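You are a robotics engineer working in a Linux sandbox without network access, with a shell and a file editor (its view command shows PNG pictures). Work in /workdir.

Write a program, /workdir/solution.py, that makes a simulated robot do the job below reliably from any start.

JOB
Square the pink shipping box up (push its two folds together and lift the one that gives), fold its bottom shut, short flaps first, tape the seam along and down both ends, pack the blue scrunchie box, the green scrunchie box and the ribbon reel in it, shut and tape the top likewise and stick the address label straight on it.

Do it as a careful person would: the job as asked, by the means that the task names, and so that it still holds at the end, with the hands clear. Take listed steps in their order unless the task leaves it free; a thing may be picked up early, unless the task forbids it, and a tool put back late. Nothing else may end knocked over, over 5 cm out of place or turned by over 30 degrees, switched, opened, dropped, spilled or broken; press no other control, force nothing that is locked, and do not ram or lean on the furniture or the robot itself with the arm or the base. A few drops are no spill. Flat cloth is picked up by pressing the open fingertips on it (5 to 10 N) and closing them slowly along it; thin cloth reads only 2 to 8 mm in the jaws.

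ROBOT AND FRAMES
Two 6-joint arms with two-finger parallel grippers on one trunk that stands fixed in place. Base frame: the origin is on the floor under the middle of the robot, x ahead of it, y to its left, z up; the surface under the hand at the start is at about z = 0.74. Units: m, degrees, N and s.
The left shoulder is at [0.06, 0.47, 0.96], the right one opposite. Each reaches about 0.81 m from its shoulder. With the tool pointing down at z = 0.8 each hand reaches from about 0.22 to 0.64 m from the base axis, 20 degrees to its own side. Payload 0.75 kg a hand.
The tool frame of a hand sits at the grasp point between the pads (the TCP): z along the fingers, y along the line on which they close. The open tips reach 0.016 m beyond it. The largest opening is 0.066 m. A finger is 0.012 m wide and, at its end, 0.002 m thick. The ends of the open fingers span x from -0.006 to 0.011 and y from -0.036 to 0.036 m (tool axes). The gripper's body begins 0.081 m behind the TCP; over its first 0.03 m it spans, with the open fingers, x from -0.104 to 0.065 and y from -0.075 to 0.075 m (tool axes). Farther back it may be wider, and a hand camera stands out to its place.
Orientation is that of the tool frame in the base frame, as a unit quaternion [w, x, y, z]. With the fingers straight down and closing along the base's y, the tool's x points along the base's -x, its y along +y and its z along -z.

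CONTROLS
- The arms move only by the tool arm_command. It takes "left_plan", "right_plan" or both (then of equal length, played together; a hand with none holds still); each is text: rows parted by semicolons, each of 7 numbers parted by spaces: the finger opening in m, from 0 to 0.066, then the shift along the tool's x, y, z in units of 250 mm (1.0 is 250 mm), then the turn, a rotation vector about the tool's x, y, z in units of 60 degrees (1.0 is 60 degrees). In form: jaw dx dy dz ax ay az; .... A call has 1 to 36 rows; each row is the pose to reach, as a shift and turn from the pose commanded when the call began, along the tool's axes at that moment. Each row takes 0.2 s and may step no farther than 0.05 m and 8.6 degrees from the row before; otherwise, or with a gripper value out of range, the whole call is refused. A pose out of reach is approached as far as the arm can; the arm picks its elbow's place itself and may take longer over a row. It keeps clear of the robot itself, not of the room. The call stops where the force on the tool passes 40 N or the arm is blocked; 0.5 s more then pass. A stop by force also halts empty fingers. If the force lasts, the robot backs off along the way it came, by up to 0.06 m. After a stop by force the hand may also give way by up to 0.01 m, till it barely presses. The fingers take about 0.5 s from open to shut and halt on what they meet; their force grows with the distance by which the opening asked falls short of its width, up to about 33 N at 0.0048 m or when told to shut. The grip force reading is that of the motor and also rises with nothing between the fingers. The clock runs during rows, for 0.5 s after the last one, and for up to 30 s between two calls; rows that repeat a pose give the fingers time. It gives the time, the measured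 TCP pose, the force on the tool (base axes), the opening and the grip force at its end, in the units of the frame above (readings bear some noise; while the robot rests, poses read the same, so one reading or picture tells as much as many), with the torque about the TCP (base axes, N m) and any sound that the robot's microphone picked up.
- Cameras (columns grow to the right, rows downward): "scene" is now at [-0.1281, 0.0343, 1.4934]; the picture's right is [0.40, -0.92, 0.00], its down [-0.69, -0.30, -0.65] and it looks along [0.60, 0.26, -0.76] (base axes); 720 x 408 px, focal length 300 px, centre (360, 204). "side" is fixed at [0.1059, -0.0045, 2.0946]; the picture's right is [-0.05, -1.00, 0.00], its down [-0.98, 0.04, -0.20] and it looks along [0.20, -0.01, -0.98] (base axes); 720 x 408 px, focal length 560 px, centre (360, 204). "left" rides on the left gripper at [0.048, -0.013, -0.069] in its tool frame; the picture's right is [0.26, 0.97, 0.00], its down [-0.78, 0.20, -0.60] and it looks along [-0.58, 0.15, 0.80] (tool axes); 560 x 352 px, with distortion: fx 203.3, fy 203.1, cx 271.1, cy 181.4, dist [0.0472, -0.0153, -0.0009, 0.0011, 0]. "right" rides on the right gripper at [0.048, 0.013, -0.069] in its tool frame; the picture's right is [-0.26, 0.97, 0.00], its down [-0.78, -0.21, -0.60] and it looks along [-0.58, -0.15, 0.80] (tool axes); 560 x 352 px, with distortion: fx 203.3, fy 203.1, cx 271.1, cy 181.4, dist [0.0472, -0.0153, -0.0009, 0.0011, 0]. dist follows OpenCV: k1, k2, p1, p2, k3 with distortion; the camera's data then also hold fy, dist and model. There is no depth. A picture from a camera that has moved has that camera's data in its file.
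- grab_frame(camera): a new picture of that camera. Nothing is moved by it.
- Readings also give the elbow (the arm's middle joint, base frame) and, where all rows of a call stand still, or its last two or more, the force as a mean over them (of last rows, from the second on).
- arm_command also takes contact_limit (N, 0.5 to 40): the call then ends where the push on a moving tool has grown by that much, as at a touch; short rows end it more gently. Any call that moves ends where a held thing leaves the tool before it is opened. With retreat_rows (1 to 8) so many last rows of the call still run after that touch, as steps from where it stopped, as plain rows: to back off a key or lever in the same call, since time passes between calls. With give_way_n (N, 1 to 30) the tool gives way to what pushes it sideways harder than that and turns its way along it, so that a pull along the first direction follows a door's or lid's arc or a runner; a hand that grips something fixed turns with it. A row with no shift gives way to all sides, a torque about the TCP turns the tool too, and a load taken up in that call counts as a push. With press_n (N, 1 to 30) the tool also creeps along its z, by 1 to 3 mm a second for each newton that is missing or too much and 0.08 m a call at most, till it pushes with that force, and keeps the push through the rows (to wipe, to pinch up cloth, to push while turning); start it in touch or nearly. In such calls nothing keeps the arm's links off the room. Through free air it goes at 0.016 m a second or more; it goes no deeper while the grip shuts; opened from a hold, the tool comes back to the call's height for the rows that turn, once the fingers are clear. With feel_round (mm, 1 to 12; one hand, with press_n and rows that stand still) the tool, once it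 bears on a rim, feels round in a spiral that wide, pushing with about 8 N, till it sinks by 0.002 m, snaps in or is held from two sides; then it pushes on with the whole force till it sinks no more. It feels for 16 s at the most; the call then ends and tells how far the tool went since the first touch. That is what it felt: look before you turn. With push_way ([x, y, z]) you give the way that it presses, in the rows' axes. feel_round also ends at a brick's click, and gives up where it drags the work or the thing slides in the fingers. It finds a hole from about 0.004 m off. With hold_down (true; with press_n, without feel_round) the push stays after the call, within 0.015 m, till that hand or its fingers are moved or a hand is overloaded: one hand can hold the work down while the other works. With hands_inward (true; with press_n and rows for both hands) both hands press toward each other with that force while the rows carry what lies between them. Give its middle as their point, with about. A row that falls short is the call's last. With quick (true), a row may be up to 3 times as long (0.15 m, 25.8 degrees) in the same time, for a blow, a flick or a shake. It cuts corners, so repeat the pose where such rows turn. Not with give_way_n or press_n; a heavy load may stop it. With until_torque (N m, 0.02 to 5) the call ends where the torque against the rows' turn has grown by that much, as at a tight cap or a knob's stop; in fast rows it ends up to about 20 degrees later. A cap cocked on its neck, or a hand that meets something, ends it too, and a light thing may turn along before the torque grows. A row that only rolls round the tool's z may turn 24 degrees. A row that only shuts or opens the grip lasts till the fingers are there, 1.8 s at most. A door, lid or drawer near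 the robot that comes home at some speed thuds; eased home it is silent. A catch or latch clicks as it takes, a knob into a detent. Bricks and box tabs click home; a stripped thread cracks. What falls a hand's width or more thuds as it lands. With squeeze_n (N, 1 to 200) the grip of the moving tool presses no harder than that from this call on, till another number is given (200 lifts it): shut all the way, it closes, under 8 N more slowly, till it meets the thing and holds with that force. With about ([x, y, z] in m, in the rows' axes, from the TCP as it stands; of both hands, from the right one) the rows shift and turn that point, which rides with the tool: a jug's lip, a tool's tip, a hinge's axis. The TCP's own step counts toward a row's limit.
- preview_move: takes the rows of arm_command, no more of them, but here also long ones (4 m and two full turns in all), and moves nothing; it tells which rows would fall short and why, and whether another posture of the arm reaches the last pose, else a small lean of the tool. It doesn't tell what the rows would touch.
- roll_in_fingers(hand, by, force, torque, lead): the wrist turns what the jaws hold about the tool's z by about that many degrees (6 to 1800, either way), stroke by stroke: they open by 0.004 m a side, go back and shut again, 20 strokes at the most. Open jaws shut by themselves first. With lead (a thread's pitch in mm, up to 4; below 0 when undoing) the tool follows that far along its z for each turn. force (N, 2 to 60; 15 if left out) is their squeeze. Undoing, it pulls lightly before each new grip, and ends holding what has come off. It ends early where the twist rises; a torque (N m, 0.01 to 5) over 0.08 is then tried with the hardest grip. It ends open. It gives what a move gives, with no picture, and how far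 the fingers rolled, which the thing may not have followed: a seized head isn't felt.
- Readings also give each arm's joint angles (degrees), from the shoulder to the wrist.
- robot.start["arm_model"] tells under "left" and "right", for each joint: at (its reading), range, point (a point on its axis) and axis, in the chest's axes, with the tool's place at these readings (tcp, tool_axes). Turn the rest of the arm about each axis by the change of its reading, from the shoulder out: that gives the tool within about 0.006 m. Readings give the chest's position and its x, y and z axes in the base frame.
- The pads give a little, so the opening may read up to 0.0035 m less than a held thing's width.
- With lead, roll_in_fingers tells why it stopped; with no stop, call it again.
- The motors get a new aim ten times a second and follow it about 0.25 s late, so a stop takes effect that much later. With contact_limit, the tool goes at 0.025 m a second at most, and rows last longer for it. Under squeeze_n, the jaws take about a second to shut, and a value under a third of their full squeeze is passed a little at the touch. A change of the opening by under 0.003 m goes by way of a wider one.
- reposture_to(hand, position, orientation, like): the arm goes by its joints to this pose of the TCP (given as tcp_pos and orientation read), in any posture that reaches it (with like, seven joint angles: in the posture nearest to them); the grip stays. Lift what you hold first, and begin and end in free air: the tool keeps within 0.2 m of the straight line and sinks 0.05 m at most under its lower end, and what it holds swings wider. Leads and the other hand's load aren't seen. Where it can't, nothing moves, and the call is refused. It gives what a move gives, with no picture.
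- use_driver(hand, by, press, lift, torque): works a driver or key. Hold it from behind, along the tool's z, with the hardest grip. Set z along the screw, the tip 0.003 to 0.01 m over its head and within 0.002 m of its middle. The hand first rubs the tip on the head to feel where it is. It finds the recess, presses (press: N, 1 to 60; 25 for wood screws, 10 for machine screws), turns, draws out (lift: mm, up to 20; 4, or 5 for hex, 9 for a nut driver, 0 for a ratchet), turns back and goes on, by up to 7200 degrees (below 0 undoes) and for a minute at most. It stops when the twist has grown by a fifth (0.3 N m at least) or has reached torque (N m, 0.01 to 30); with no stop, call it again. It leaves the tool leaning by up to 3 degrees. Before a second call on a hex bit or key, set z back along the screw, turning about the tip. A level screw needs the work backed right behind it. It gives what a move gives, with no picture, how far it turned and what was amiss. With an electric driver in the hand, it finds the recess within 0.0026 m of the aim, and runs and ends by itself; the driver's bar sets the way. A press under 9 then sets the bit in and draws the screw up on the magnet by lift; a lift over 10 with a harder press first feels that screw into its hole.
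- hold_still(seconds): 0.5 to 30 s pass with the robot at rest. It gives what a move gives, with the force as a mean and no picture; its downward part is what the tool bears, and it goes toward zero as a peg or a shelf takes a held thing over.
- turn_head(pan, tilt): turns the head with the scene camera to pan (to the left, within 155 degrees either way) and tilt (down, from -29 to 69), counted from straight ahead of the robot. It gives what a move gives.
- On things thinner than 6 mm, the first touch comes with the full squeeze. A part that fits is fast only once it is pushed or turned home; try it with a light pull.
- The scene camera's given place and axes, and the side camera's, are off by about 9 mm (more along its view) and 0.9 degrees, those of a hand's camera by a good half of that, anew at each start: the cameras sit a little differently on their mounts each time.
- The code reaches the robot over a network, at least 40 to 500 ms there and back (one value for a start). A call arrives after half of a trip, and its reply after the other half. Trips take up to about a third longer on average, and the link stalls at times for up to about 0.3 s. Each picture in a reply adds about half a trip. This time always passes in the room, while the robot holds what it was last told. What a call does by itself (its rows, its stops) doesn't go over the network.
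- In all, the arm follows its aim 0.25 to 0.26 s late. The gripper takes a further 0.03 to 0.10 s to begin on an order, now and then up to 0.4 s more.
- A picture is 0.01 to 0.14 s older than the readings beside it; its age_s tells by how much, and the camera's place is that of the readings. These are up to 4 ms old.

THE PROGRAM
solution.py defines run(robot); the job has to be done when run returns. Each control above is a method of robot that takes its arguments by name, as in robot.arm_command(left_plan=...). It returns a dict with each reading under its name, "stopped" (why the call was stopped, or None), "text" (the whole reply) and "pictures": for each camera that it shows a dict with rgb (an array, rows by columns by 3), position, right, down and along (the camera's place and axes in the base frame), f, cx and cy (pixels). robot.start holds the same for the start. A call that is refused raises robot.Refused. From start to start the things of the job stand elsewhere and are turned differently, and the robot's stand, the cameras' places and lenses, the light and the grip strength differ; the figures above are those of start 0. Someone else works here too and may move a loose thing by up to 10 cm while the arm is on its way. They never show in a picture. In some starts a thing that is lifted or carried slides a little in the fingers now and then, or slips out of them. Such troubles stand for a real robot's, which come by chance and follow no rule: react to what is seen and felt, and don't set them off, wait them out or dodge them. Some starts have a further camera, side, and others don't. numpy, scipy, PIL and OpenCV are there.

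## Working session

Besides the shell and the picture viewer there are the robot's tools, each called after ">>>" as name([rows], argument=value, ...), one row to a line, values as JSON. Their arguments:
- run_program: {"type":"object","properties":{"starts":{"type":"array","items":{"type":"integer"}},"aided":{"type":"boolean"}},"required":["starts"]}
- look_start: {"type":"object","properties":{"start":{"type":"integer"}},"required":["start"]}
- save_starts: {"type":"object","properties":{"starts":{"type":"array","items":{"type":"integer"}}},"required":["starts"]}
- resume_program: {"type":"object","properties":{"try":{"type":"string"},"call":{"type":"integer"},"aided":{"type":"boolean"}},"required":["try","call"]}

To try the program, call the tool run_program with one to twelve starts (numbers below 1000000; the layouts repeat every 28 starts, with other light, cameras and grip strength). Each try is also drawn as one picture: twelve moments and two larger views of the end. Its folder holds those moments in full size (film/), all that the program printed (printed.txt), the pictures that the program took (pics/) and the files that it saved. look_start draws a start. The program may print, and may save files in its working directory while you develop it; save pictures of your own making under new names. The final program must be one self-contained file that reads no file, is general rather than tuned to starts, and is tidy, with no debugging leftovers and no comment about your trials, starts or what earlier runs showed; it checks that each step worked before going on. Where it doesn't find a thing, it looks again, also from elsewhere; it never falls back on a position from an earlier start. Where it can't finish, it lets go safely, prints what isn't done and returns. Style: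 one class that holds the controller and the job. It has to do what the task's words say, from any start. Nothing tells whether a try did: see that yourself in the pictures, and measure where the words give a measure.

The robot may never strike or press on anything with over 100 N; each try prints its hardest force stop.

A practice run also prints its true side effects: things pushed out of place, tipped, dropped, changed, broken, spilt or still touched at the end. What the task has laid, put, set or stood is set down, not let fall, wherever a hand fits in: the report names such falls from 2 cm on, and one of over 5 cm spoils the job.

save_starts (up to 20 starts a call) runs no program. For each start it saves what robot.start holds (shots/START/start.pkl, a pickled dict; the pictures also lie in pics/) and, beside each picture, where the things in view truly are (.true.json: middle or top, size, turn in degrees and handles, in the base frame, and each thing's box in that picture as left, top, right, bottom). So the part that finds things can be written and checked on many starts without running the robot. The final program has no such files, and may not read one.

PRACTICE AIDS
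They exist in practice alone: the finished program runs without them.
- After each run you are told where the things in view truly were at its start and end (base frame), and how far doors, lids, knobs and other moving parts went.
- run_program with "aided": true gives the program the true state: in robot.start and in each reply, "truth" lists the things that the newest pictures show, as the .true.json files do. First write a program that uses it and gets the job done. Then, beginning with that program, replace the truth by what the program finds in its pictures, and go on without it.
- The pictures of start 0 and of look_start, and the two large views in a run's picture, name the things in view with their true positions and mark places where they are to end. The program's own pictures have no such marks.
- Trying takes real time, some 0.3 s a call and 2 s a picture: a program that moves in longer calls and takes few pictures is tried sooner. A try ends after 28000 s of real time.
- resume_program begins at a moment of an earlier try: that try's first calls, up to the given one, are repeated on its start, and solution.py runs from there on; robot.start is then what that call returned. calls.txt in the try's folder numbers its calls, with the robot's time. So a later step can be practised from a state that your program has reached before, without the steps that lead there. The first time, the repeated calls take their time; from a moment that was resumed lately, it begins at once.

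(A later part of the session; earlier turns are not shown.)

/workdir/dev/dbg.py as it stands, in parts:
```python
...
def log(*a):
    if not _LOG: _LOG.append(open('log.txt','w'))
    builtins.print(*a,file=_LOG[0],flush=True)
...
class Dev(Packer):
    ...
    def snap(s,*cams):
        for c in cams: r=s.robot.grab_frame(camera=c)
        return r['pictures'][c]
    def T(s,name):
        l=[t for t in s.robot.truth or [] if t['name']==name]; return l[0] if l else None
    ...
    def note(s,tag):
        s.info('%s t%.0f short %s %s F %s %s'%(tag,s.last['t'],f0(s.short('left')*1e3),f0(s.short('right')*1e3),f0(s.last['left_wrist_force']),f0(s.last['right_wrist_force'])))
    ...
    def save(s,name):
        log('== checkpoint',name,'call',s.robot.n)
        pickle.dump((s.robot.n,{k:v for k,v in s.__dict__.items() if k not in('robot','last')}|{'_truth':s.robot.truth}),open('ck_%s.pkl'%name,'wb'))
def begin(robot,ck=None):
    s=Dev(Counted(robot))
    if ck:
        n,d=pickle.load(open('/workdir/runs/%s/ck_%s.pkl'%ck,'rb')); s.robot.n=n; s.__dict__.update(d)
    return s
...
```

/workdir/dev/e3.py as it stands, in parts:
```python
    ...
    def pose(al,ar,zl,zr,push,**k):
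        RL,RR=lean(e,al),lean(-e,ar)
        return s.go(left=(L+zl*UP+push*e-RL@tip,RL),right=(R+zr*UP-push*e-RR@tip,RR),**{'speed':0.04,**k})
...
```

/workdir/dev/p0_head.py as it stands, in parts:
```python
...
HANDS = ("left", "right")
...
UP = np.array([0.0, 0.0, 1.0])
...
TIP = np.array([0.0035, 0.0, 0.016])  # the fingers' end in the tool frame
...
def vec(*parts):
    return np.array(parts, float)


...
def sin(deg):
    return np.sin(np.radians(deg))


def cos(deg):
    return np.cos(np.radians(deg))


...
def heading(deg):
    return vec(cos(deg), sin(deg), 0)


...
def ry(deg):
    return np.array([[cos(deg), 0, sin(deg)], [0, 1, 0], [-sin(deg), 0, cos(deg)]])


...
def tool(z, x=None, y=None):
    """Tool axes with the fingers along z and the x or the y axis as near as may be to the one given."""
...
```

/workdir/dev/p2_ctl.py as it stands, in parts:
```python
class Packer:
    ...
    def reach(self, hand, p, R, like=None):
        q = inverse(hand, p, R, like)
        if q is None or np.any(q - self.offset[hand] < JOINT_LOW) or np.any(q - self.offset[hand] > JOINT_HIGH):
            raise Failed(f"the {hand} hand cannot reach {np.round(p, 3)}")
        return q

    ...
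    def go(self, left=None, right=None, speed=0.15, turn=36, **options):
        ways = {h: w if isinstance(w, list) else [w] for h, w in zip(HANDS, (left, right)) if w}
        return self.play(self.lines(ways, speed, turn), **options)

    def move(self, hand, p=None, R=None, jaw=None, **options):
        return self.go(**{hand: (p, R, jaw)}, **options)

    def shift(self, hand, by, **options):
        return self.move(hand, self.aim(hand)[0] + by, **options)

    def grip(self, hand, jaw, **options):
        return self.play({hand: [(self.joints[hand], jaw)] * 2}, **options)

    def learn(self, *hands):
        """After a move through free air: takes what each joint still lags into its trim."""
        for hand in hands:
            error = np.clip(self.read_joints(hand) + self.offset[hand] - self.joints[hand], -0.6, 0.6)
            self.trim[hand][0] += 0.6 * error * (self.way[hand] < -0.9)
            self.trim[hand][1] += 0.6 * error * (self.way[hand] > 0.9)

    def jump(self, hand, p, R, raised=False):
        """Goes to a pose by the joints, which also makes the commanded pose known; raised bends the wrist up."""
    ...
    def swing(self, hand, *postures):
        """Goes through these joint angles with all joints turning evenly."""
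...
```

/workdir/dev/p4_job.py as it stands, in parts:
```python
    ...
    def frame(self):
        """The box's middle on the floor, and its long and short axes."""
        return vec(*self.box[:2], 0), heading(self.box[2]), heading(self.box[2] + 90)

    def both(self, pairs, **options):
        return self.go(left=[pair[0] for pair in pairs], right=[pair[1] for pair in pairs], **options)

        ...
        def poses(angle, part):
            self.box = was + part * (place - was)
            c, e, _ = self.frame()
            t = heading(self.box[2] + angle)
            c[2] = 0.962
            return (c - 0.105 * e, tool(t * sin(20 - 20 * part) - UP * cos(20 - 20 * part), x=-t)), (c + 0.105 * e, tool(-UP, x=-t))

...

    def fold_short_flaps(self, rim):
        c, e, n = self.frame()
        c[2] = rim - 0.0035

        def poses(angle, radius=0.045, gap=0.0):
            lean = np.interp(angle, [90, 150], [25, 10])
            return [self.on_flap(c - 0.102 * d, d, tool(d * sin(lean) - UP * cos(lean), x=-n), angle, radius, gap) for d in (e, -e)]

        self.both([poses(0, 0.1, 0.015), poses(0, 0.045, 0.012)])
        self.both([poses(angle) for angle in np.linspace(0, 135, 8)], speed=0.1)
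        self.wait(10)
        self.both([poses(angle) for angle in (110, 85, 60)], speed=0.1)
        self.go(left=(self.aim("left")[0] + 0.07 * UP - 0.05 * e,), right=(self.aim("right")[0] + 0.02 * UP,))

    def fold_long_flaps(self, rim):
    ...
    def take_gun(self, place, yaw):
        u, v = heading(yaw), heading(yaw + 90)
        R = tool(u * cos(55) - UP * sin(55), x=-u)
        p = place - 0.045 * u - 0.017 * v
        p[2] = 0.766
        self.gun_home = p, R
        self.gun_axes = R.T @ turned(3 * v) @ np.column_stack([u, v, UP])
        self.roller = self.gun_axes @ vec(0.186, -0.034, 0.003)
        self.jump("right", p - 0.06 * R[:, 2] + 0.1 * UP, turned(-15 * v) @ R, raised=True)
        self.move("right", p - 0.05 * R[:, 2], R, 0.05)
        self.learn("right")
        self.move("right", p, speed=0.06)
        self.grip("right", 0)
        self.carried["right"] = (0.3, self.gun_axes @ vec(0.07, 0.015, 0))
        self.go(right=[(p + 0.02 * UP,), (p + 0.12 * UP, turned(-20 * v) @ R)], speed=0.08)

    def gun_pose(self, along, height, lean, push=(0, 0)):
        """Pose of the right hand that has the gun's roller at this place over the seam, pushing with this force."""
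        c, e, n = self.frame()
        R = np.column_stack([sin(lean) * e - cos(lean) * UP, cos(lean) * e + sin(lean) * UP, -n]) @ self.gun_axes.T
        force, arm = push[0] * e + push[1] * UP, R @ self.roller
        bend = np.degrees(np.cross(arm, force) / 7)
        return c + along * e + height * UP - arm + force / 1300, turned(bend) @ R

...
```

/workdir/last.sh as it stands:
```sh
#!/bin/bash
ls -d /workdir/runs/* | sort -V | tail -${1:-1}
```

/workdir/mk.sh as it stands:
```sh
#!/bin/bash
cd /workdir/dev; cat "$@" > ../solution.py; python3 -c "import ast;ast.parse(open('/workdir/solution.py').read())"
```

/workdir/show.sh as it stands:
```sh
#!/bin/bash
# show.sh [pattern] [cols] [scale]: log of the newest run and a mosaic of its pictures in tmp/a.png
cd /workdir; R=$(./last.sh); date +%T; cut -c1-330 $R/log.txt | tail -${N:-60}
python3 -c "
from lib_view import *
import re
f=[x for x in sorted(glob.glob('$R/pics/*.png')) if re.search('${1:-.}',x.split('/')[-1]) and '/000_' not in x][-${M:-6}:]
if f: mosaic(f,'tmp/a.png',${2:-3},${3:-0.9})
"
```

View /workdir/tmp/a.png

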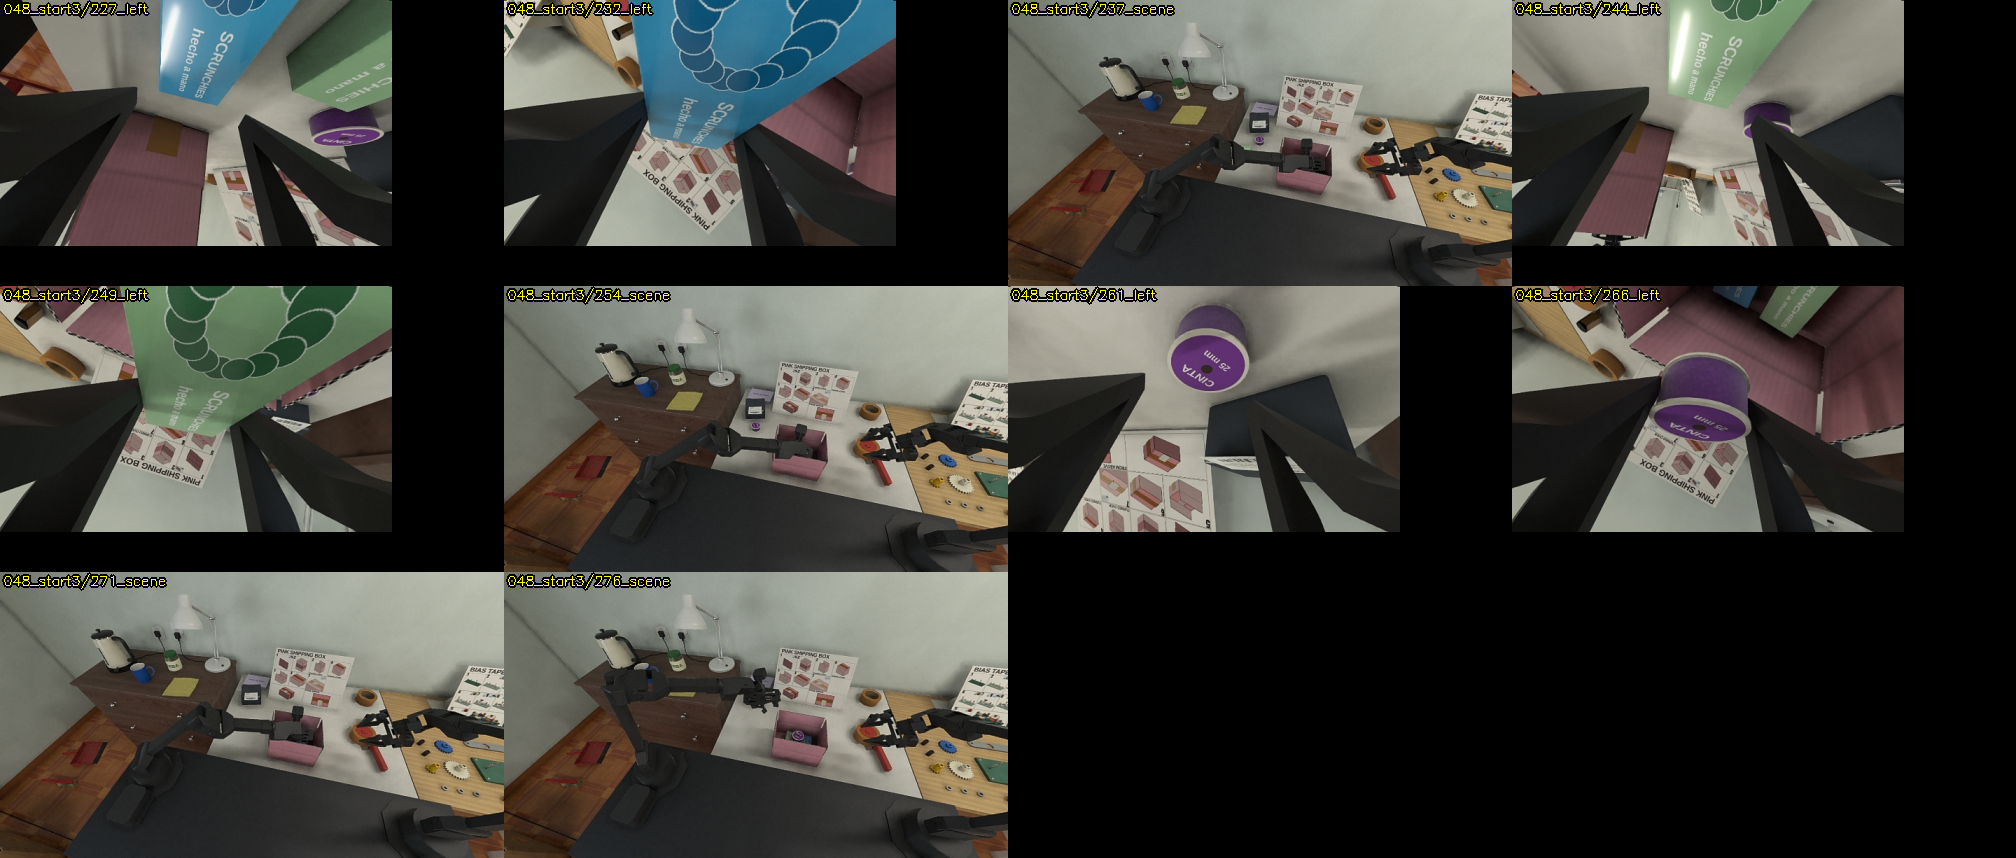

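```bash
cd /workdir/dev
python3 - <<'EOF'
s=open('p4_job.py').read()
i=s.index('    def gun_pose')
s=s[:i]+'''    def return_gun(self):
        p, R = self.gun_home
        self.go(right=[(p + 0.02 * UP, R), (p + 0.001 * UP,)], speed=0.06)
        self.carried["right"] = None
        self.grip("right", 0.05)
        self.go(right=[(p - 0.05 * R[:, 2],), (p - 0.06 * R[:, 2] + 0.1 * UP, R @ ry(15))])

    def gun_pose(self, along, height, lean):
        """Pose of the right hand that has the gun's roller at this place over the seam."""
        c, e, n = self.frame()
        R = np.column_stack([sin(lean) * e - cos(lean) * UP, cos(lean) * e + sin(lean) * UP, -n]) @ self.gun_axes.T
        return c + along * e + height * UP - R @ self.roller, R

    def tape_seam(self, rim):
        c, e, n = self.frame()
        top, end = rim + 0.003, 0.1085

        def roll(*spots, speed=0.035):
            self.go(right=[self.gun_pose(along, top + height, lean) for along, height, lean in spots], speed=speed, turn=15)

        lifted = self.joints["right"]
        above = self.reach("right", *self.gun_pose(end + 0.02, top + 0.055, 8))
        aside = vec(lifted[0], *above[1:])
        self.swing("right", aside, above)
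        self.shift("left", -0.01 * UP)
        roll((end + 0.021, -0.05, 7), speed=0.08)
        self.note("ready")
        self.save("e")
        roll((end - 0.01, -0.05, 7), (end - 0.01, 0.002, 7))
        self.note("up")
        roll((end - 0.006, 0.012, 8), (end - 0.003, 0.02, 9), (end - 0.004, 0.006, 14), (0.024, 0.003, 25))
        self.note("on top")
        slant = tool(0.5 * e - 0.5 * n - 0.7 * UP, x=-UP)
        spot = c - 0.02 * e + 0.056 * n + top * UP - slant @ TIP
        self.shift("left", 0.055 * UP)
        self.swing("left", self.reach("left", spot + 0.05 * UP - 0.03 * e + 0.02 * n, slant))
        self.go(left=[(spot + 0.02 * UP, slant, 0.0), (spot - 0.016 * UP,)], speed=0.05)
        self.note("anchored")
        roll((-0.087, -0.001, 40), (-end - 0.03, -0.001, 40))
        self.note("edge")
        self.save("f")
        roll((-end - 0.025, -0.002, 50), (-end, -0.003, 50), (-end + 0.001, -0.028, 58), (-end + 0.001, -0.053, 62))
        self.note("down")
        self.save("g")
        roll((-end - 0.03, -0.05, 52), (-end - 0.04, -0.03, 35), (-end - 0.035, 0.04, 20))
        self.go(right=[self.gun_pose(0, top + 0.06, 20), self.gun_pose(0.1, top + 0.06, 10)], speed=0.08)
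        self.note("away")
        self.shift("left", 0.06 * UP)
        self.swing("right", above, aside, lifted)
'''
s=s.replace("vec(0.186, -0.034, 0.003)","vec(0.183, -0.041, 0.003)")
s=s.replace("def fold_short_flaps(self, rim):","def fold_short_flaps(self, rim, most):").replace("np.linspace(0, 135, 8)","np.linspace(0, most, 8)").replace("c - 0.102 * d","c - 0.104 * d")
s=s.replace("        self.both([poses(0, 0.1, 0.015), poses(0, 0.045, 0.012)])","""        for hand, pose in zip(HANDS, poses(0, 0.12, 0.02)):
            self.jump(hand, *pose[:2])
        self.both([poses(0, 0.1, 0.015), poses(0, 0.045, 0.012)])""")
open('p4_job.py','w').write(s)
EOF
cat > e25.py <<'EOF'
def run(robot):
    s=begin(robot,('048_start3','a')); s.verbose=False
    s.box=vec(.344,-.058,-90.7); s.snap('side')
    s.fold_short_flaps(0.838,130); s.note('short'); s.save('a'); s.snap('scene')
    s.fold_long_flaps(0.838); s.snap('scene','side'); s.note('shut'); s.save('b')
    b=s.T('pink shipping box')
    if b: log(b['centre'],b['yaw']); s.box=vec(*(vec(*b['centre'])-0.0765*heading(b['yaw']+90))[:2],b['yaw']+1.3)
    if os.environ.get('DRY'): s.box=vec(.353,-.15,-62)
    s.take_gun(vec(.449,-.413,0),11); s.save('c')
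    s.tape_seam(0.838); s.return_gun(); s.snap('scene','side'); s.note('end'); s.save('h')
EOF
../mk.sh p0_head.py p2_ctl.py p4_job.py dbg.py e25.py; python3 dry.py 048_start3 a | tail
```

```text
Traceback (most recent call last):
  File "/workdir/dev/dry.py", line 30, in <module>
    m=M(); G['run'](m); print('dry ok, t %.0f'%m.t)
           ~~~~~~~~^^^
  File "../solution.py", line 532, in run
    s.tape_seam(0.838); s.return_gun(); s.snap('scene','side'); s.note('end'); s.save('h')
                        ~~~~~~~~~~~~^^
  File "../solution.py", line 419, in return_gun
    self.go(right=[(p - 0.05 * R[:, 2],), (p - 0.06 * R[:, 2] + 0.1 * UP, R @ ry(15))])
    ~~~~~~~^^^^^^^^^^^^^^^^^^^^^^^^^^^^^^^^^^^^^^^^^^^^^^^^^^^^^^^^^^^^^^^^^^^^^^^^^^^^
  File "../solution.py", line 265, in go
    return self.play(self.lines(ways, speed, turn), **options)
                     ~~~~~~~~~~^^^^^^^^^^^^^^^^^^^
  File "../solution.py", line 258, in lines
    q[hand] = self.reach(hand, *blend(now[hand], goal[hand], i / steps), q[hand])
              ~~~~~~~~~~^^^^^^^^^^^^^^^^^^^^^^^^^^^^^^^^^^^^^^^^^^^^^^^^^^^^^^^^^
  File "../solution.py", line 197, in reach
    raise Failed(f"the {hand} hand cannot reach {np.round(p, 3)}")
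<run_path>.Failed: the right hand cannot reach [ 0.374 -0.445  0.915]
```

```bash
cd /workdir/dev; sed -i 's/R @ ry(15))/R @ ry(-15))/' p4_job.py; ../mk.sh p0_head.py p2_ctl.py p4_job.py dbg.py e25.py; python3 dry.py 048_start3 a | tail
```

```text
dry ok, t 116
```

>>> resume_program(try="048_start3", call=222, aided=true)

```text
start 3: the program ran to its end; ended at 558 s after 55 calls; force stops 0; side effects: none; picture: runs/049_start3/film.png
truly, at the start (base frame, m): pink shipping box middle [0.402, 0.024, 0.742], turned -85.0 degrees; scrunchie box middle [0.341, 0.204, 0.757], turned -80.0 degrees; pink shipping box inside top [0.36, 0.02, 0.818], turned -85.0 degrees; scrunchie box middle [0.426, 0.267, 0.757], turned -85.0 degrees; ribbon reel middle [0.524, 0.184, 0.753], turned -153.0 degrees; address label middle [0.596, 0.204, 0.816], turned -77.0 degrees; pink shipping box left bottom flap middle [0.317, 0.047, 0.748], turned to 0.0 degrees (shut 90.0, open 0.0); pink shipping box front bottom flap middle [0.316, 0.017, 0.742], turned to 0.0 degrees (shut 90.0, open 0.0); pink shipping box back bottom flap middle [0.328, -0.133, 0.751], turned to 0.0 degrees (shut 90.0, open 0.0); pink shipping box left wall middle [0.399, 0.054, 0.748], turned to 2.0 degrees (shut 90.0, open 0.0); pink shipping box back wall middle [0.414, -0.126, 0.751], turned to 178.0 degrees (shut 90.0, open 0.0); pink shipping box left top flap middle [0.481, 0.06, 0.748], turned to 0.0 degrees (shut 90.0, open 0.0); pink shipping box front top flap middle [0.488, 0.031, 0.742], turned to 0.0 degrees (shut 90.0, open 0.0); pink shipping box back top flap middle [0.5, -0.119, 0.751], turned to 0.0 degrees (shut 90.0, open 0.0); label feeder middle [0.647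, 0.216, 0.777], turned -77.0 degrees; yellow rag middle [0.543, 0.608, 0.863], its own corners [[0.454, 0.68, 0.863], [0.472, 0.523, 0.863], [0.628, 0.538, 0.866], [0.611, 0.694, 0.863]], 100% lying open
truly, at the end (base frame, m): pink shipping box middle [0.411, -0.098, 0.79], turned -66.0 degrees; scrunchie box middle [0.37, -0.171, 0.764], turned 26.0 degrees; scrunchie box middle [0.343, -0.104, 0.763], turned 26.0 degrees; ribbon reel middle [0.373, -0.124, 0.794], turned -89.0 degrees; address label middle [0.596, 0.204, 0.816], turned -77.0 degrees; pink shipping box front top flap middle [0.376, -0.114, 0.838], turned to 90.3 degrees (shut 90.0, open 0.0); pink shipping box left top flap middle [0.315, -0.07, 0.834], turned to 90.0 degrees (shut 90.0, open 0.0); pink shipping box back top flap middle [0.308, -0.152, 0.838], turned to 90.0 degrees (shut 90.0, open 0.0); pink shipping box right top flap middle [0.369, -0.196, 0.834], turned to 90.0 degrees (shut 90.0, open 0.0); pink shipping box left wall middle [0.298, -0.036, 0.79], turned to 87.4 degrees (shut 90.0, open 0.0); pink shipping box right wall middle [0.386, -0.23, 0.79], turned to 87.4 degrees (shut 90.0, open 0.0); pink shipping box back wall middle [0.273, -0.167, 0.79], turned to 92.6 degrees (shut 90.0, open 0.0); red tape gun middle [0.46, -0.409, 0.769], turned 11.0 degrees; small gear middle [0.367, -0.672, 0.762], turned -90.0 degrees; bridge pillar middle [0.502, -0.672, 0.756], turned -90.0 degrees; thrust collar middle [0.287, -0.692, 0.745], turned -90.0 degrees
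truly, parts that move: pink shipping box left bottom flap turns from 90 (shut) to 0 (open) degrees: 0 at the start, 0 to 89.8 on the way, 89.7 at the end; pink shipping box front bottom flap turns from 90 (shut) to 0 (open) degrees: 0 at the start, 0 to 90.1 on the way, 90 at the end; pink shipping box back bottom flap turns from 90 (shut) to 0 (open) degrees: 0 at the start, 0 to 90.1 on the way, 90 at the end; pink shipping box left wall turns from 90 (shut) to 0 (open) degrees: 2 at the start, 2 to 87.5 on the way, 87.4 at the end; pink shipping box back wall turns from 90 (shut) to 0 (open) degrees: 178 at the start, 92.6 to 178 on the way, 92.6 at the end; pink shipping box left top flap turns from 90 (shut) to 0 (open) degrees: 0 at the start, -0.6 to 117.4 on the way, 90 at the end; pink shipping box front top flap turns from 90 (shut) to 0 (open) degrees: 0 at the start, -0.2 to 90.3 on the way, 90.3 at the end; pink shipping box back top flap turns from 90 (shut) to 0 (open) degrees: 0 at the start, -1.9 to 90 on the way, 90 at the end
```

```bash
cd /workdir; M=6 ./show.sh 'scene|side' 3 0.9 | cut -c1-260 | sed 's/red tape gun.*tilt [0-9]*//; s/[BFLR]b=[0-9.]* //g'
```

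```text
15:32:52
    short t427 short [-1 -0 1] [-0 -0 2] F [6 -7 -2] [0 0 -6] BOX [0.423 -0.058 0.790] yaw -92.0 tilt 90 Bt=-1.4 Ft=0.2 Lt=70.3 Rt=73 Lw=87.4
== checkpoint a call 230
    moved t439 short [-0 -1 2] [0 0 3] F [-5 9 3] [3 2 -3] BOX [0.422 -0.115 0.790] yaw -63.0 tilt 90 Bt=-1.4 Lt=70.2 Rt=72.9 Lw=87.4
    holding 2.3 t445 short [0 -2 2] [-1 2 1] F [-2 6 3] [1 2 7] BOX [0.422 -0.116 0.790] yaw -62.0 tilt 90 Bt=-1.4 Ft=-0.2 Lt=96.5 Rt=93.7 Lw=87.4
    far 72 2.9 t449 short [3 -1 9] [-1 2 -0] F [-3 11 12] [0 2 5] BOX [0.422 -0.116 0.790] yaw -62.0 tilt 90 Bt=-1.4 Ft=65.9 Lt=97.8 Rt=94.8 Lw=87.5
    taken over t452 short [3 -2 9] [-0 0 6] F [-1 4 10] [2 2 10] BOX [0.422 -0.118 0.791] yaw -62.0 tilt 90 Bt=-1.4 Ft=66 Lt=90.2 Rt=87.1 Lw=87.4
    holding 2.3 t458 short [-5 -3 1] [2 -0 5] F [-6 8 3] [1 -1 12] BOX [0.420 -0.116 0.790] yaw -62.0 tilt 90 Bt=0.9 Ft=90.3 Lt=90 Rt=90 Lw=87.4
    near 74 2.9 t462 short [-9 -6 8] [3 -0 5] F [-10 12 13] [3 -1 10] BOX [0.422 -0.116 0.790] yaw -63.0 tilt 90 Bt=68.1 Ft=90.3 Lt=90 Rt=90 Lw=87.4
    let go t470 short [0 -3 3] [3 0 5] F [3 -9 -6] [1 -2 12] BOX [0.422 -0.116 0.790] yaw -63.0 tilt 90 Bt=37.6 Ft=90.3 Lt=90 Rt=90 Lw=87.4
    held t475 short [1 -6 15] [3 0 4] F [-4 6 10] [0 -1 12] BOX [0.422 -0.116 0.790] yaw -63.0 tilt 90 Bt=86.7 Ft=90.3 Lt=90 Rt=90 Lw=87.4
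    alone t477 short [2 -7 16] [-1 -1 0] F [-2 5 10] [10 8 -1] BOX [0.422 -0.117 0.790] yaw -63.0 tilt 90 Bt=86.2 Ft=86.8 Lt=89.6 Rt=89.6 Lw=87.4
    shut t477 short [2 -7 16] [-1 -1 0] F [-2 5 10] [10 8 -1] BOX [0.422 -0.117 0.790] yaw -63.0 tilt 90  Bt=86 Ft=86.6 Lt=89.6 Rt=89.6 Lw=87.4
== checkpoint b call 252
[0.422, -0.117, 0.79] -63.0
== checkpoint c call 257
    ready t500 short [4 -8 24] [-2 -2 -4] F [-2 4 12] [-0 2 0] BOX [0.422 -0.117 0.790] yaw -63.0 tilt 90  Bt=89.3 Ft=89.6 Lt=89.7 Rt=89.7 Lw=87.4
== checkpoint e call 260
   >> heard: rip, snap, rip
    up t504 short [4 -8 23] [2 -5 -5] F [-2 4 12] [3 -4 -13] BOX [0.419 -0.113 0.790] yaw -64.0 tilt 90  Bt=89.5 Ft=89.8 Lt=89.7 Rt=89.7 Lw=87.4
   >> heard: rip, rip
    on top t510 short [4 -8 23] [3 -2 6] F [-1 2 11] [-2 -9 0] BOX [0.411 -0.098 0.790] yaw -66.0 tilt 90  Bt=90 Ft=90.3 Lt=90 Rt=90 Lw=87.4
    anchored t517 short [0 -7 22] [3 -0 7] F [3 -3 12] [-1 -5 1] BOX [0.411 -0.098 0.790] yaw -66.0 tilt 90  Bt=90 Ft=90.3 Lt=90 Rt=90 Lw=87.4
   >> heard: rip, rip, rip, rip, rip
    edge t524 short [0 -7 22] [2 -1 6] F [2 -2 14] [1 -16 -2] BOX [0.411 -0.098 0.790] yaw -66.0 tilt 90  Bt=90 Ft=90.3 Lt=90 Rt=90 Lw=87.4
== checkpoint f call 266
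   >> heard: rip, rip
    down t530 short [0 -7 22] [2 3 17] F [0 -1 13] [2 -16 8] BOX [0.411 -0.098 0.790] yaw -66.0 tilt 90  Bt=90 Ft=90.3 Lt=90 Rt=90 Lw=87.4
== checkpoint g call 267
   >> heard: rip
   >> heard: snap
    away t540 short [0 -7 22] [-1 1 -4] F [0 0 14] [8 9 -1] BOX [0.411 -0.098 0.790] yaw -66.0 tilt 90  Bt=90 Ft=90.3 Lt=90 Rt=90 Lw=87.4
    end t557 short [-1 -2 10] [-1 0 -1] F [5 -7 -2] [9 -3 -2] BOX [0.411 -0.098 0.790] yaw -66.0 tilt 90  Bt=90 Ft=90.3 Lt=90 Rt=90 Lw=87.4
== checkpoint h call 277
```

View /workdir/tmp/a.png

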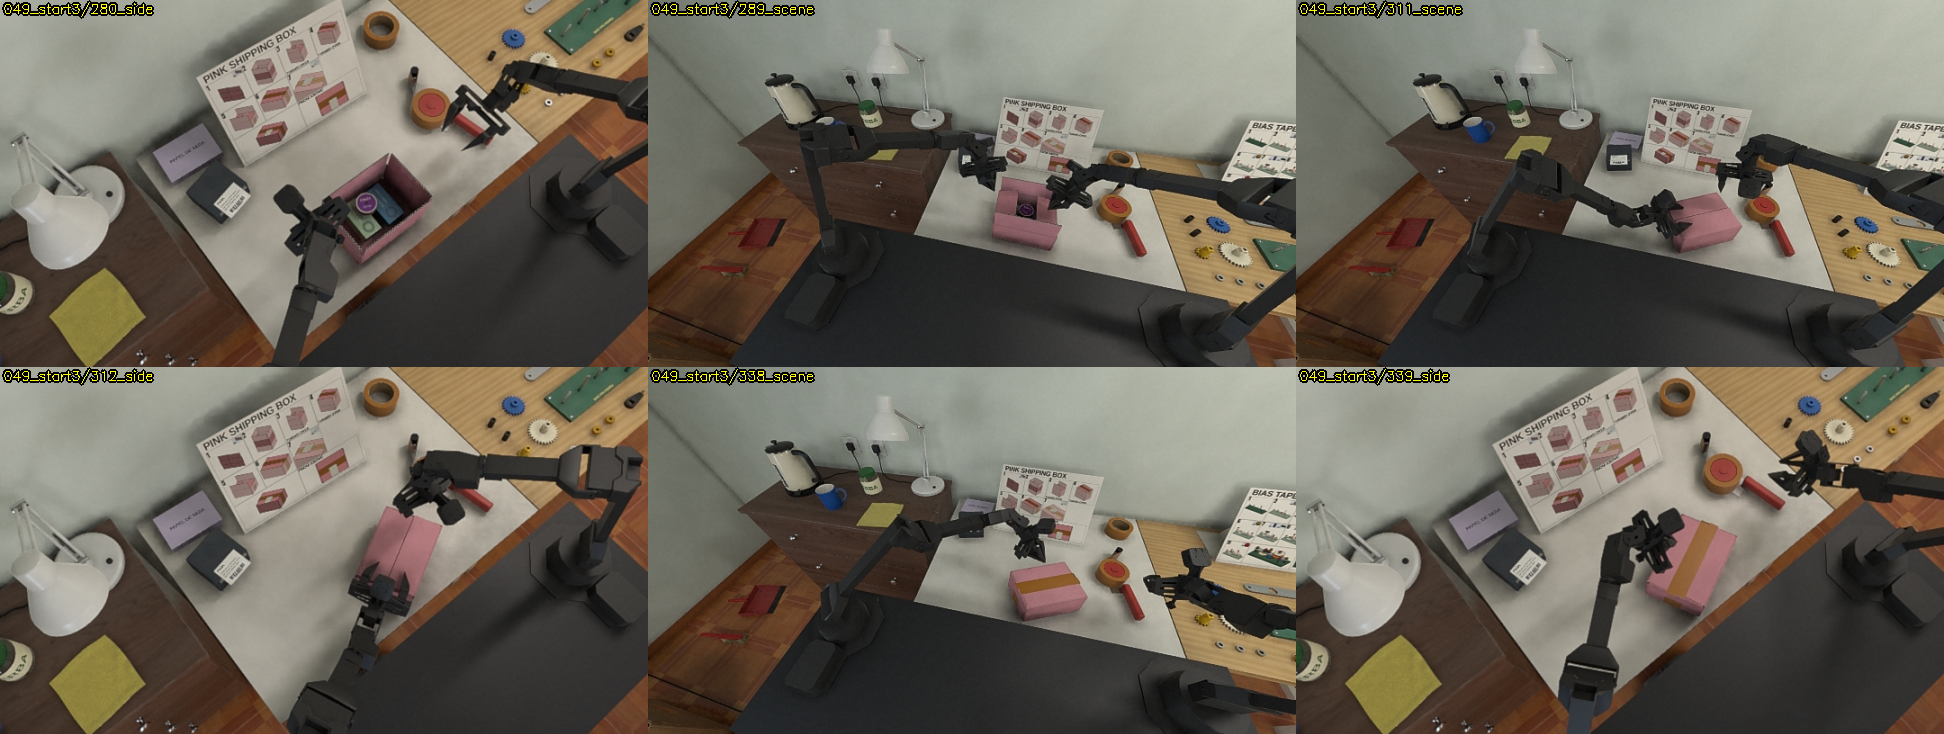

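```bash
cd /workdir/dev
cat > e26.py <<'EOF'
def run(robot):
    s=begin(robot,('049_start3','h')); s.verbose=True
    s.box=vec(.342,-.1325,-65); c,e,n=s.frame()
    s.shift('right',0.08*UP)
    s.jump('right',c+0.17*e+0.92*UP,tool(-e*cos(65)-UP*sin(65),x=e)); s.snap('right')
    s.shift('left',0.06*UP-0.1*e)
    s.jump('left',c-0.17*e+0.92*UP,tool(e*cos(65)-UP*sin(65),x=-e)); s.snap('left')
    L=vec(.596,.204,.816); f=heading(13); a=heading(103)
    R=tool(f*cos(20)-UP*sin(20),x=-a)
    p=L-0.02*f-R@TIP
    s.jump('left',p-0.08*R[:,2]+0.06*UP,R,raised=True)
    s.go(left=[(p-0.04*f,R,0.02)]); s.learn('left'); s.snap('left','side'); s.save('a')
    s.move('left',p,speed=0.04); s.snap('left')
    s.grip('left',0); s.snap('left')
    def rep(tag):
        s.snap('side'); t=s.T('address label'); log(tag,t)
    rep('gripped')
    s.shift('left',-0.02*f,speed=0.03); rep('20')
    s.shift('left',-0.04*f+0.01*UP,speed=0.03); rep('60'); s.snap('left')
    s.shift('left',-0.04*f+0.06*UP,speed=0.05); rep('up'); s.snap('left','scene'); s.save('b')
EOF
../mk.sh p0_head.py p2_ctl.py p4_job.py dbg.py e26.py; python3 dry.py 049_start3 h | tail -5;  grep '^#' ../tmp/log.txt | cut -c1-150
```

```text
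JOINT JUMP right [  0. -20. 156. -59. -13.  49.] [   0.  -25.  153. -105.  -11.   95.]
JOINT JUMP right [   0.  -25.  153. -105.  -11.   95.] [   0.  -30.  149. -138.  -14.  129.]
dry ok, t 18
#278 t1 r [0.374 -0.445 0.995] e [3.4 -1.0 12.6] [-0.3 -2.2 -0.2] F [0 0 0] w50.0 q [0 -33 146 -153 -20 144]
#279 t3 r [0.414 -0.287 0.920] e [2.5 1.3 5.7] [0.0 -0.6 -0.1] F [0 0 0] w50.0 q [17 15 101 24 69 -109]
#281 t4 l [0.354 -0.008 0.959] e [1.0 -0.9 28.6] [-2.7 -1.8 0.4] F [0 0 0] w0.0 q [46 26 80 47 56 -84]
#282 t6 l [0.270 0.022 0.920] e [0.4 -2.9 22.0] [-2.6 -1.3 0.0] F [0 0 0] w0.0 q [66 14 99 -2 39 -0]
#284 t8 l [0.488 0.183 0.909] e [0.3 2.9 1.3] [-0.3 -0.2 0.8] F [0 0 0] w0.0 q [54 30 105 87 -60 42]
#285 t10 l [0.522 0.191 0.821] e [4.9 -4.8 6.6] [-1.1 -0.8 -0.2] F [0 0 0] w20.0 q [50 44 99 77 -57 53]
#288 t11 l [0.561 0.200 0.821] e [3.1 -2.8 4.6] [-0.3 -0.5 -0.2] F [0 0 0] w20.0 q [45 47 94 75 -54 49]
#290 t12 l [0.561 0.200 0.821] e [3.1 -2.8 4.6] [-0.3 -0.5 -0.2] F [0 0 0] w0.0 q [45 47 94 75 -54 49]
#293 t14 l [0.542 0.195 0.821] e [3.0 -3.4 25.8] [-2.1 -2.0 0.5] F [0 0 0] w0.0 q [48 43 97 77 -56 51]
#295 t16 l [0.503 0.186 0.831] e [2.2 -3.1 23.4] [-2.1 -1.8 0.5] F [0 0 0] w0.0 q [53 40 103 80 -59 52]
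#298 t18 l [0.464 0.177 0.891] e [0.2 -1.0 20.5] [-1.8 -1.4 0.4] F [0 0 0] w0.0 q [58 29 108 87 -62 45]
```

```bash
cd /workdir/dev; sed -i "s/    s.shift('right',0.08\*UP)/    s.swing('right',s.joints['right']+vec(0,-10,-10,0,0,0))/" e26.py; ../mk.sh p0_head.py p2_ctl.py p4_job.py dbg.py e26.py; python3 dry.py 049_start3 h | tail -5
```

```text
dry ok, t 18
```

>>> resume_program(try="049_start3", call=277, aided=true)

```text
start 3: the program ran to its end; ended at 587 s after 24 calls; force stops 1, the hardest at 40 N; side effects: order label is still touched; picture: runs/050_start3/film.png
truly, at the start (base frame, m): pink shipping box middle [0.402, 0.024, 0.742], turned -85.0 degrees; scrunchie box middle [0.341, 0.204, 0.757], turned -80.0 degrees; pink shipping box inside top [0.36, 0.02, 0.818], turned -85.0 degrees; scrunchie box middle [0.426, 0.267, 0.757], turned -85.0 degrees; ribbon reel middle [0.524, 0.184, 0.753], turned -153.0 degrees; address label middle [0.596, 0.204, 0.816], turned -77.0 degrees; pink shipping box left bottom flap middle [0.317, 0.047, 0.748], turned to 0.0 degrees (shut 90.0, open 0.0); pink shipping box front bottom flap middle [0.316, 0.017, 0.742], turned to 0.0 degrees (shut 90.0, open 0.0); pink shipping box back bottom flap middle [0.328, -0.133, 0.751], turned to 0.0 degrees (shut 90.0, open 0.0); pink shipping box left wall middle [0.399, 0.054, 0.748], turned to 2.0 degrees (shut 90.0, open 0.0); pink shipping box back wall middle [0.414, -0.126, 0.751], turned to 178.0 degrees (shut 90.0, open 0.0); pink shipping box left top flap middle [0.481, 0.06, 0.748], turned to 0.0 degrees (shut 90.0, open 0.0); pink shipping box front top flap middle [0.488, 0.031, 0.742], turned to 0.0 degrees (shut 90.0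, open 0.0); pink shipping box back top flap middle [0.5, -0.119, 0.751], turned to 0.0 degrees (shut 90.0, open 0.0); label feeder middle [0.647, 0.216, 0.777], turned -77.0 degrees; yellow rag middle [0.543, 0.608, 0.863], its own corners [[0.454, 0.68, 0.863], [0.472, 0.523, 0.863], [0.628, 0.538, 0.866], [0.611, 0.694, 0.863]], 100% lying open
truly, at the end (base frame, m): pink shipping box middle [0.42, -0.114, 0.79], turned -64.0 degrees; address label middle [0.508, 0.197, 0.819], turned -80.0 degrees; label feeder middle [0.56, 0.207, 0.777], turned -80.0 degrees; pink shipping box right top flap middle [0.382, -0.213, 0.834], turned to 90.0 degrees (shut 90.0, open 0.0); pink shipping box right wall middle [0.4, -0.247, 0.79], turned to 87.4 degrees (shut 90.0, open 0.0); pink shipping box back top flap middle [0.319, -0.171, 0.838], turned to 89.9 degrees (shut 90.0, open 0.0); pink shipping box front top flap middle [0.386, -0.131, 0.838], turned to 90.3 degrees (shut 90.0, open 0.0); red tape gun middle [0.459, -0.41, 0.769], turned 10.0 degrees; pink shipping box back wall middle [0.285, -0.188, 0.79], turned to 92.6 degrees (shut 90.0, open 0.0); pink shipping box left top flap middle [0.324, -0.088, 0.834], turned to 90.0 degrees (shut 90.0, open 0.0); pink shipping box left wall middle [0.305, -0.055, 0.79], turned to 87.4 degrees (shut 90.0, open 0.0); tissue paper pack middle [0.807, 0.217, 0.754], turned -94.0 degrees; desk lamp switch middle [0.773, 0.433, 0.882], slid to -0.0 (shut 0.0, open 0.002); shipping box leaflet middle [0.759, -0.101, 0.873], turned -95.0 degrees; bridge pillar middle [0.442, -0.672, 0.756], turned -90.0 degrees; desk lamp middle [0.701, 0.48, 1.088], turned -90.0 degrees
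truly, parts that move: pink shipping box left bottom flap turns from 90 (shut) to 0 (open) degrees: 0 at the start, 0 to 89.7 on the way, 89.7 at the end; pink shipping box front bottom flap turns from 90 (shut) to 0 (open) degrees: 0 at the start, 0 to 90.1 on the way, 90 at the end; pink shipping box back bottom flap turns from 90 (shut) to 0 (open) degrees: 0 at the start, 0 to 90 on the way, 90 at the end; pink shipping box left wall turns from 90 (shut) to 0 (open) degrees: 2 at the start, 2 to 87.5 on the way, 87.4 at the end; pink shipping box back wall turns from 90 (shut) to 0 (open) degrees: 178 at the start, 92.6 to 178 on the way, 92.6 at the end; pink shipping box left top flap turns from 90 (shut) to 0 (open) degrees: 0 at the start, -0.6 to 117.4 on the way, 90 at the end; pink shipping box front top flap turns from 90 (shut) to 0 (open) degrees: 0 at the start, -0.2 to 90.3 on the way, 90.3 at the end; pink shipping box back top flap turns from 90 (shut) to 0 (open) degrees: 0 at the start, -1.4 to 90.1 on the way, 89.9 at the end
```

```bash
cd /workdir; M=9 ./show.sh 'scene|left|right' 3 1.1 | cut -c1-260
```

```text
15:46:35
#278 t560 r [0.420 -0.446 1.046] e [-0.6 -1.8 -3.0] [-0.6 0.6 -0.1] F [0 -1 -3] w49.7 q [-0 -28 146 -61 -12 50]
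#279 t563 r [0.414 -0.287 0.920] e [-0.6 -2.0 1.2] [-0.5 0.1 -0.5] F [-9 -4 -1] w49.7 q [17 15 102 23 69 -108]
#281 t565 l [0.354 -0.008 0.959] e [1.6 -2.9 1.6] [-0.4 -0.2 -0.0] F [9 -10 -0] w0.0 q [47 29 79 47 57 -84]
#282 t567 l [0.270 0.022 0.920] e [0.3 -1.3 2.1] [-0.1 -0.1 -0.1] F [6 -11 -2] w0.0 q [66 17 99 -2 40 -0]
#284 t571 l [0.488 0.183 0.909] e [-0.9 0.4 -1.1] [-0.2 0.4 0.2] F [0 -2 2] w0.0 q [54 30 105 87 -59 41]
#285 t572 l [0.522 0.191 0.821] e [1.7 -0.6 1.7] [-0.5 -0.3 0.1] F [-6 6 5] w20.0 q [50 45 99 77 -57 53]
== checkpoint a call 287
#288 t575 l [0.561 0.200 0.821] e [-0.5 -0.4 0.4] [-0.2 -0.0 -0.2] F [-8 7 5] w20.0 q [46 47 94 75 -54 49]
#290 t577 l [0.561 0.200 0.821] e [1.5 -0.7 4.6] [-0.1 -0.5 -0.2] F [-13 7 11] w0.0 q [45 47 94 75 -54 49]
gripped {'name': 'address label', 'centre': [0.596, 0.204, 0.819], 'size': [0.076, 0.06, 0.0], 'yaw': -77.0, 'tilt': 0, 'foot_top_z': [0.815, 0.822]}
#293 t580 l [0.542 0.195 0.821] e [7.6 6.3 5.3] [0.5 -0.3 0.6] F [20 -6 -9] w0.1 q [47 46 96 76 -56 50]
20 {'name': 'address label', 'centre': [0.584, 0.205, 0.819], 'size': [0.076, 0.06, 0.0], 'yaw': -80.0, 'tilt': 0, 'foot_top_z': [0.815, 0.822]}
#295 t582 l [0.503 0.186 0.831] e [5.2 11.0 -4.4] [0.7 0.5 1.0] F [18 -8 -13] w0.0 q [51 43 102 79 -59 52]
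60 {'name': 'address label', 'centre': [0.542, 0.201, 0.819], 'size': [0.076, 0.06, 0.0], 'yaw': -80.0, 'tilt': 0, 'foot_top_z': [0.815, 0.823]}
#298 t585 l [0.464 0.177 0.891] e [10.6 15.8 -63.6] [1.9 3.2 1.5] F [-9 5 2] w0.1 q [55 40 106 85 -60 50]
   >> stopped in row 7 (left hand): the force on the tool passed its limit at 40 N (the readings are from after the stop); the commanded pose is now the measured one
up {'name': 'address label', 'centre': [0.508, 0.197, 0.819], 'size': [0.076, 0.06, 0.0], 'yaw': -80.0, 'tilt': 0, 'foot_top_z': [0.815, 0.824]}
== checkpoint b call 301
```

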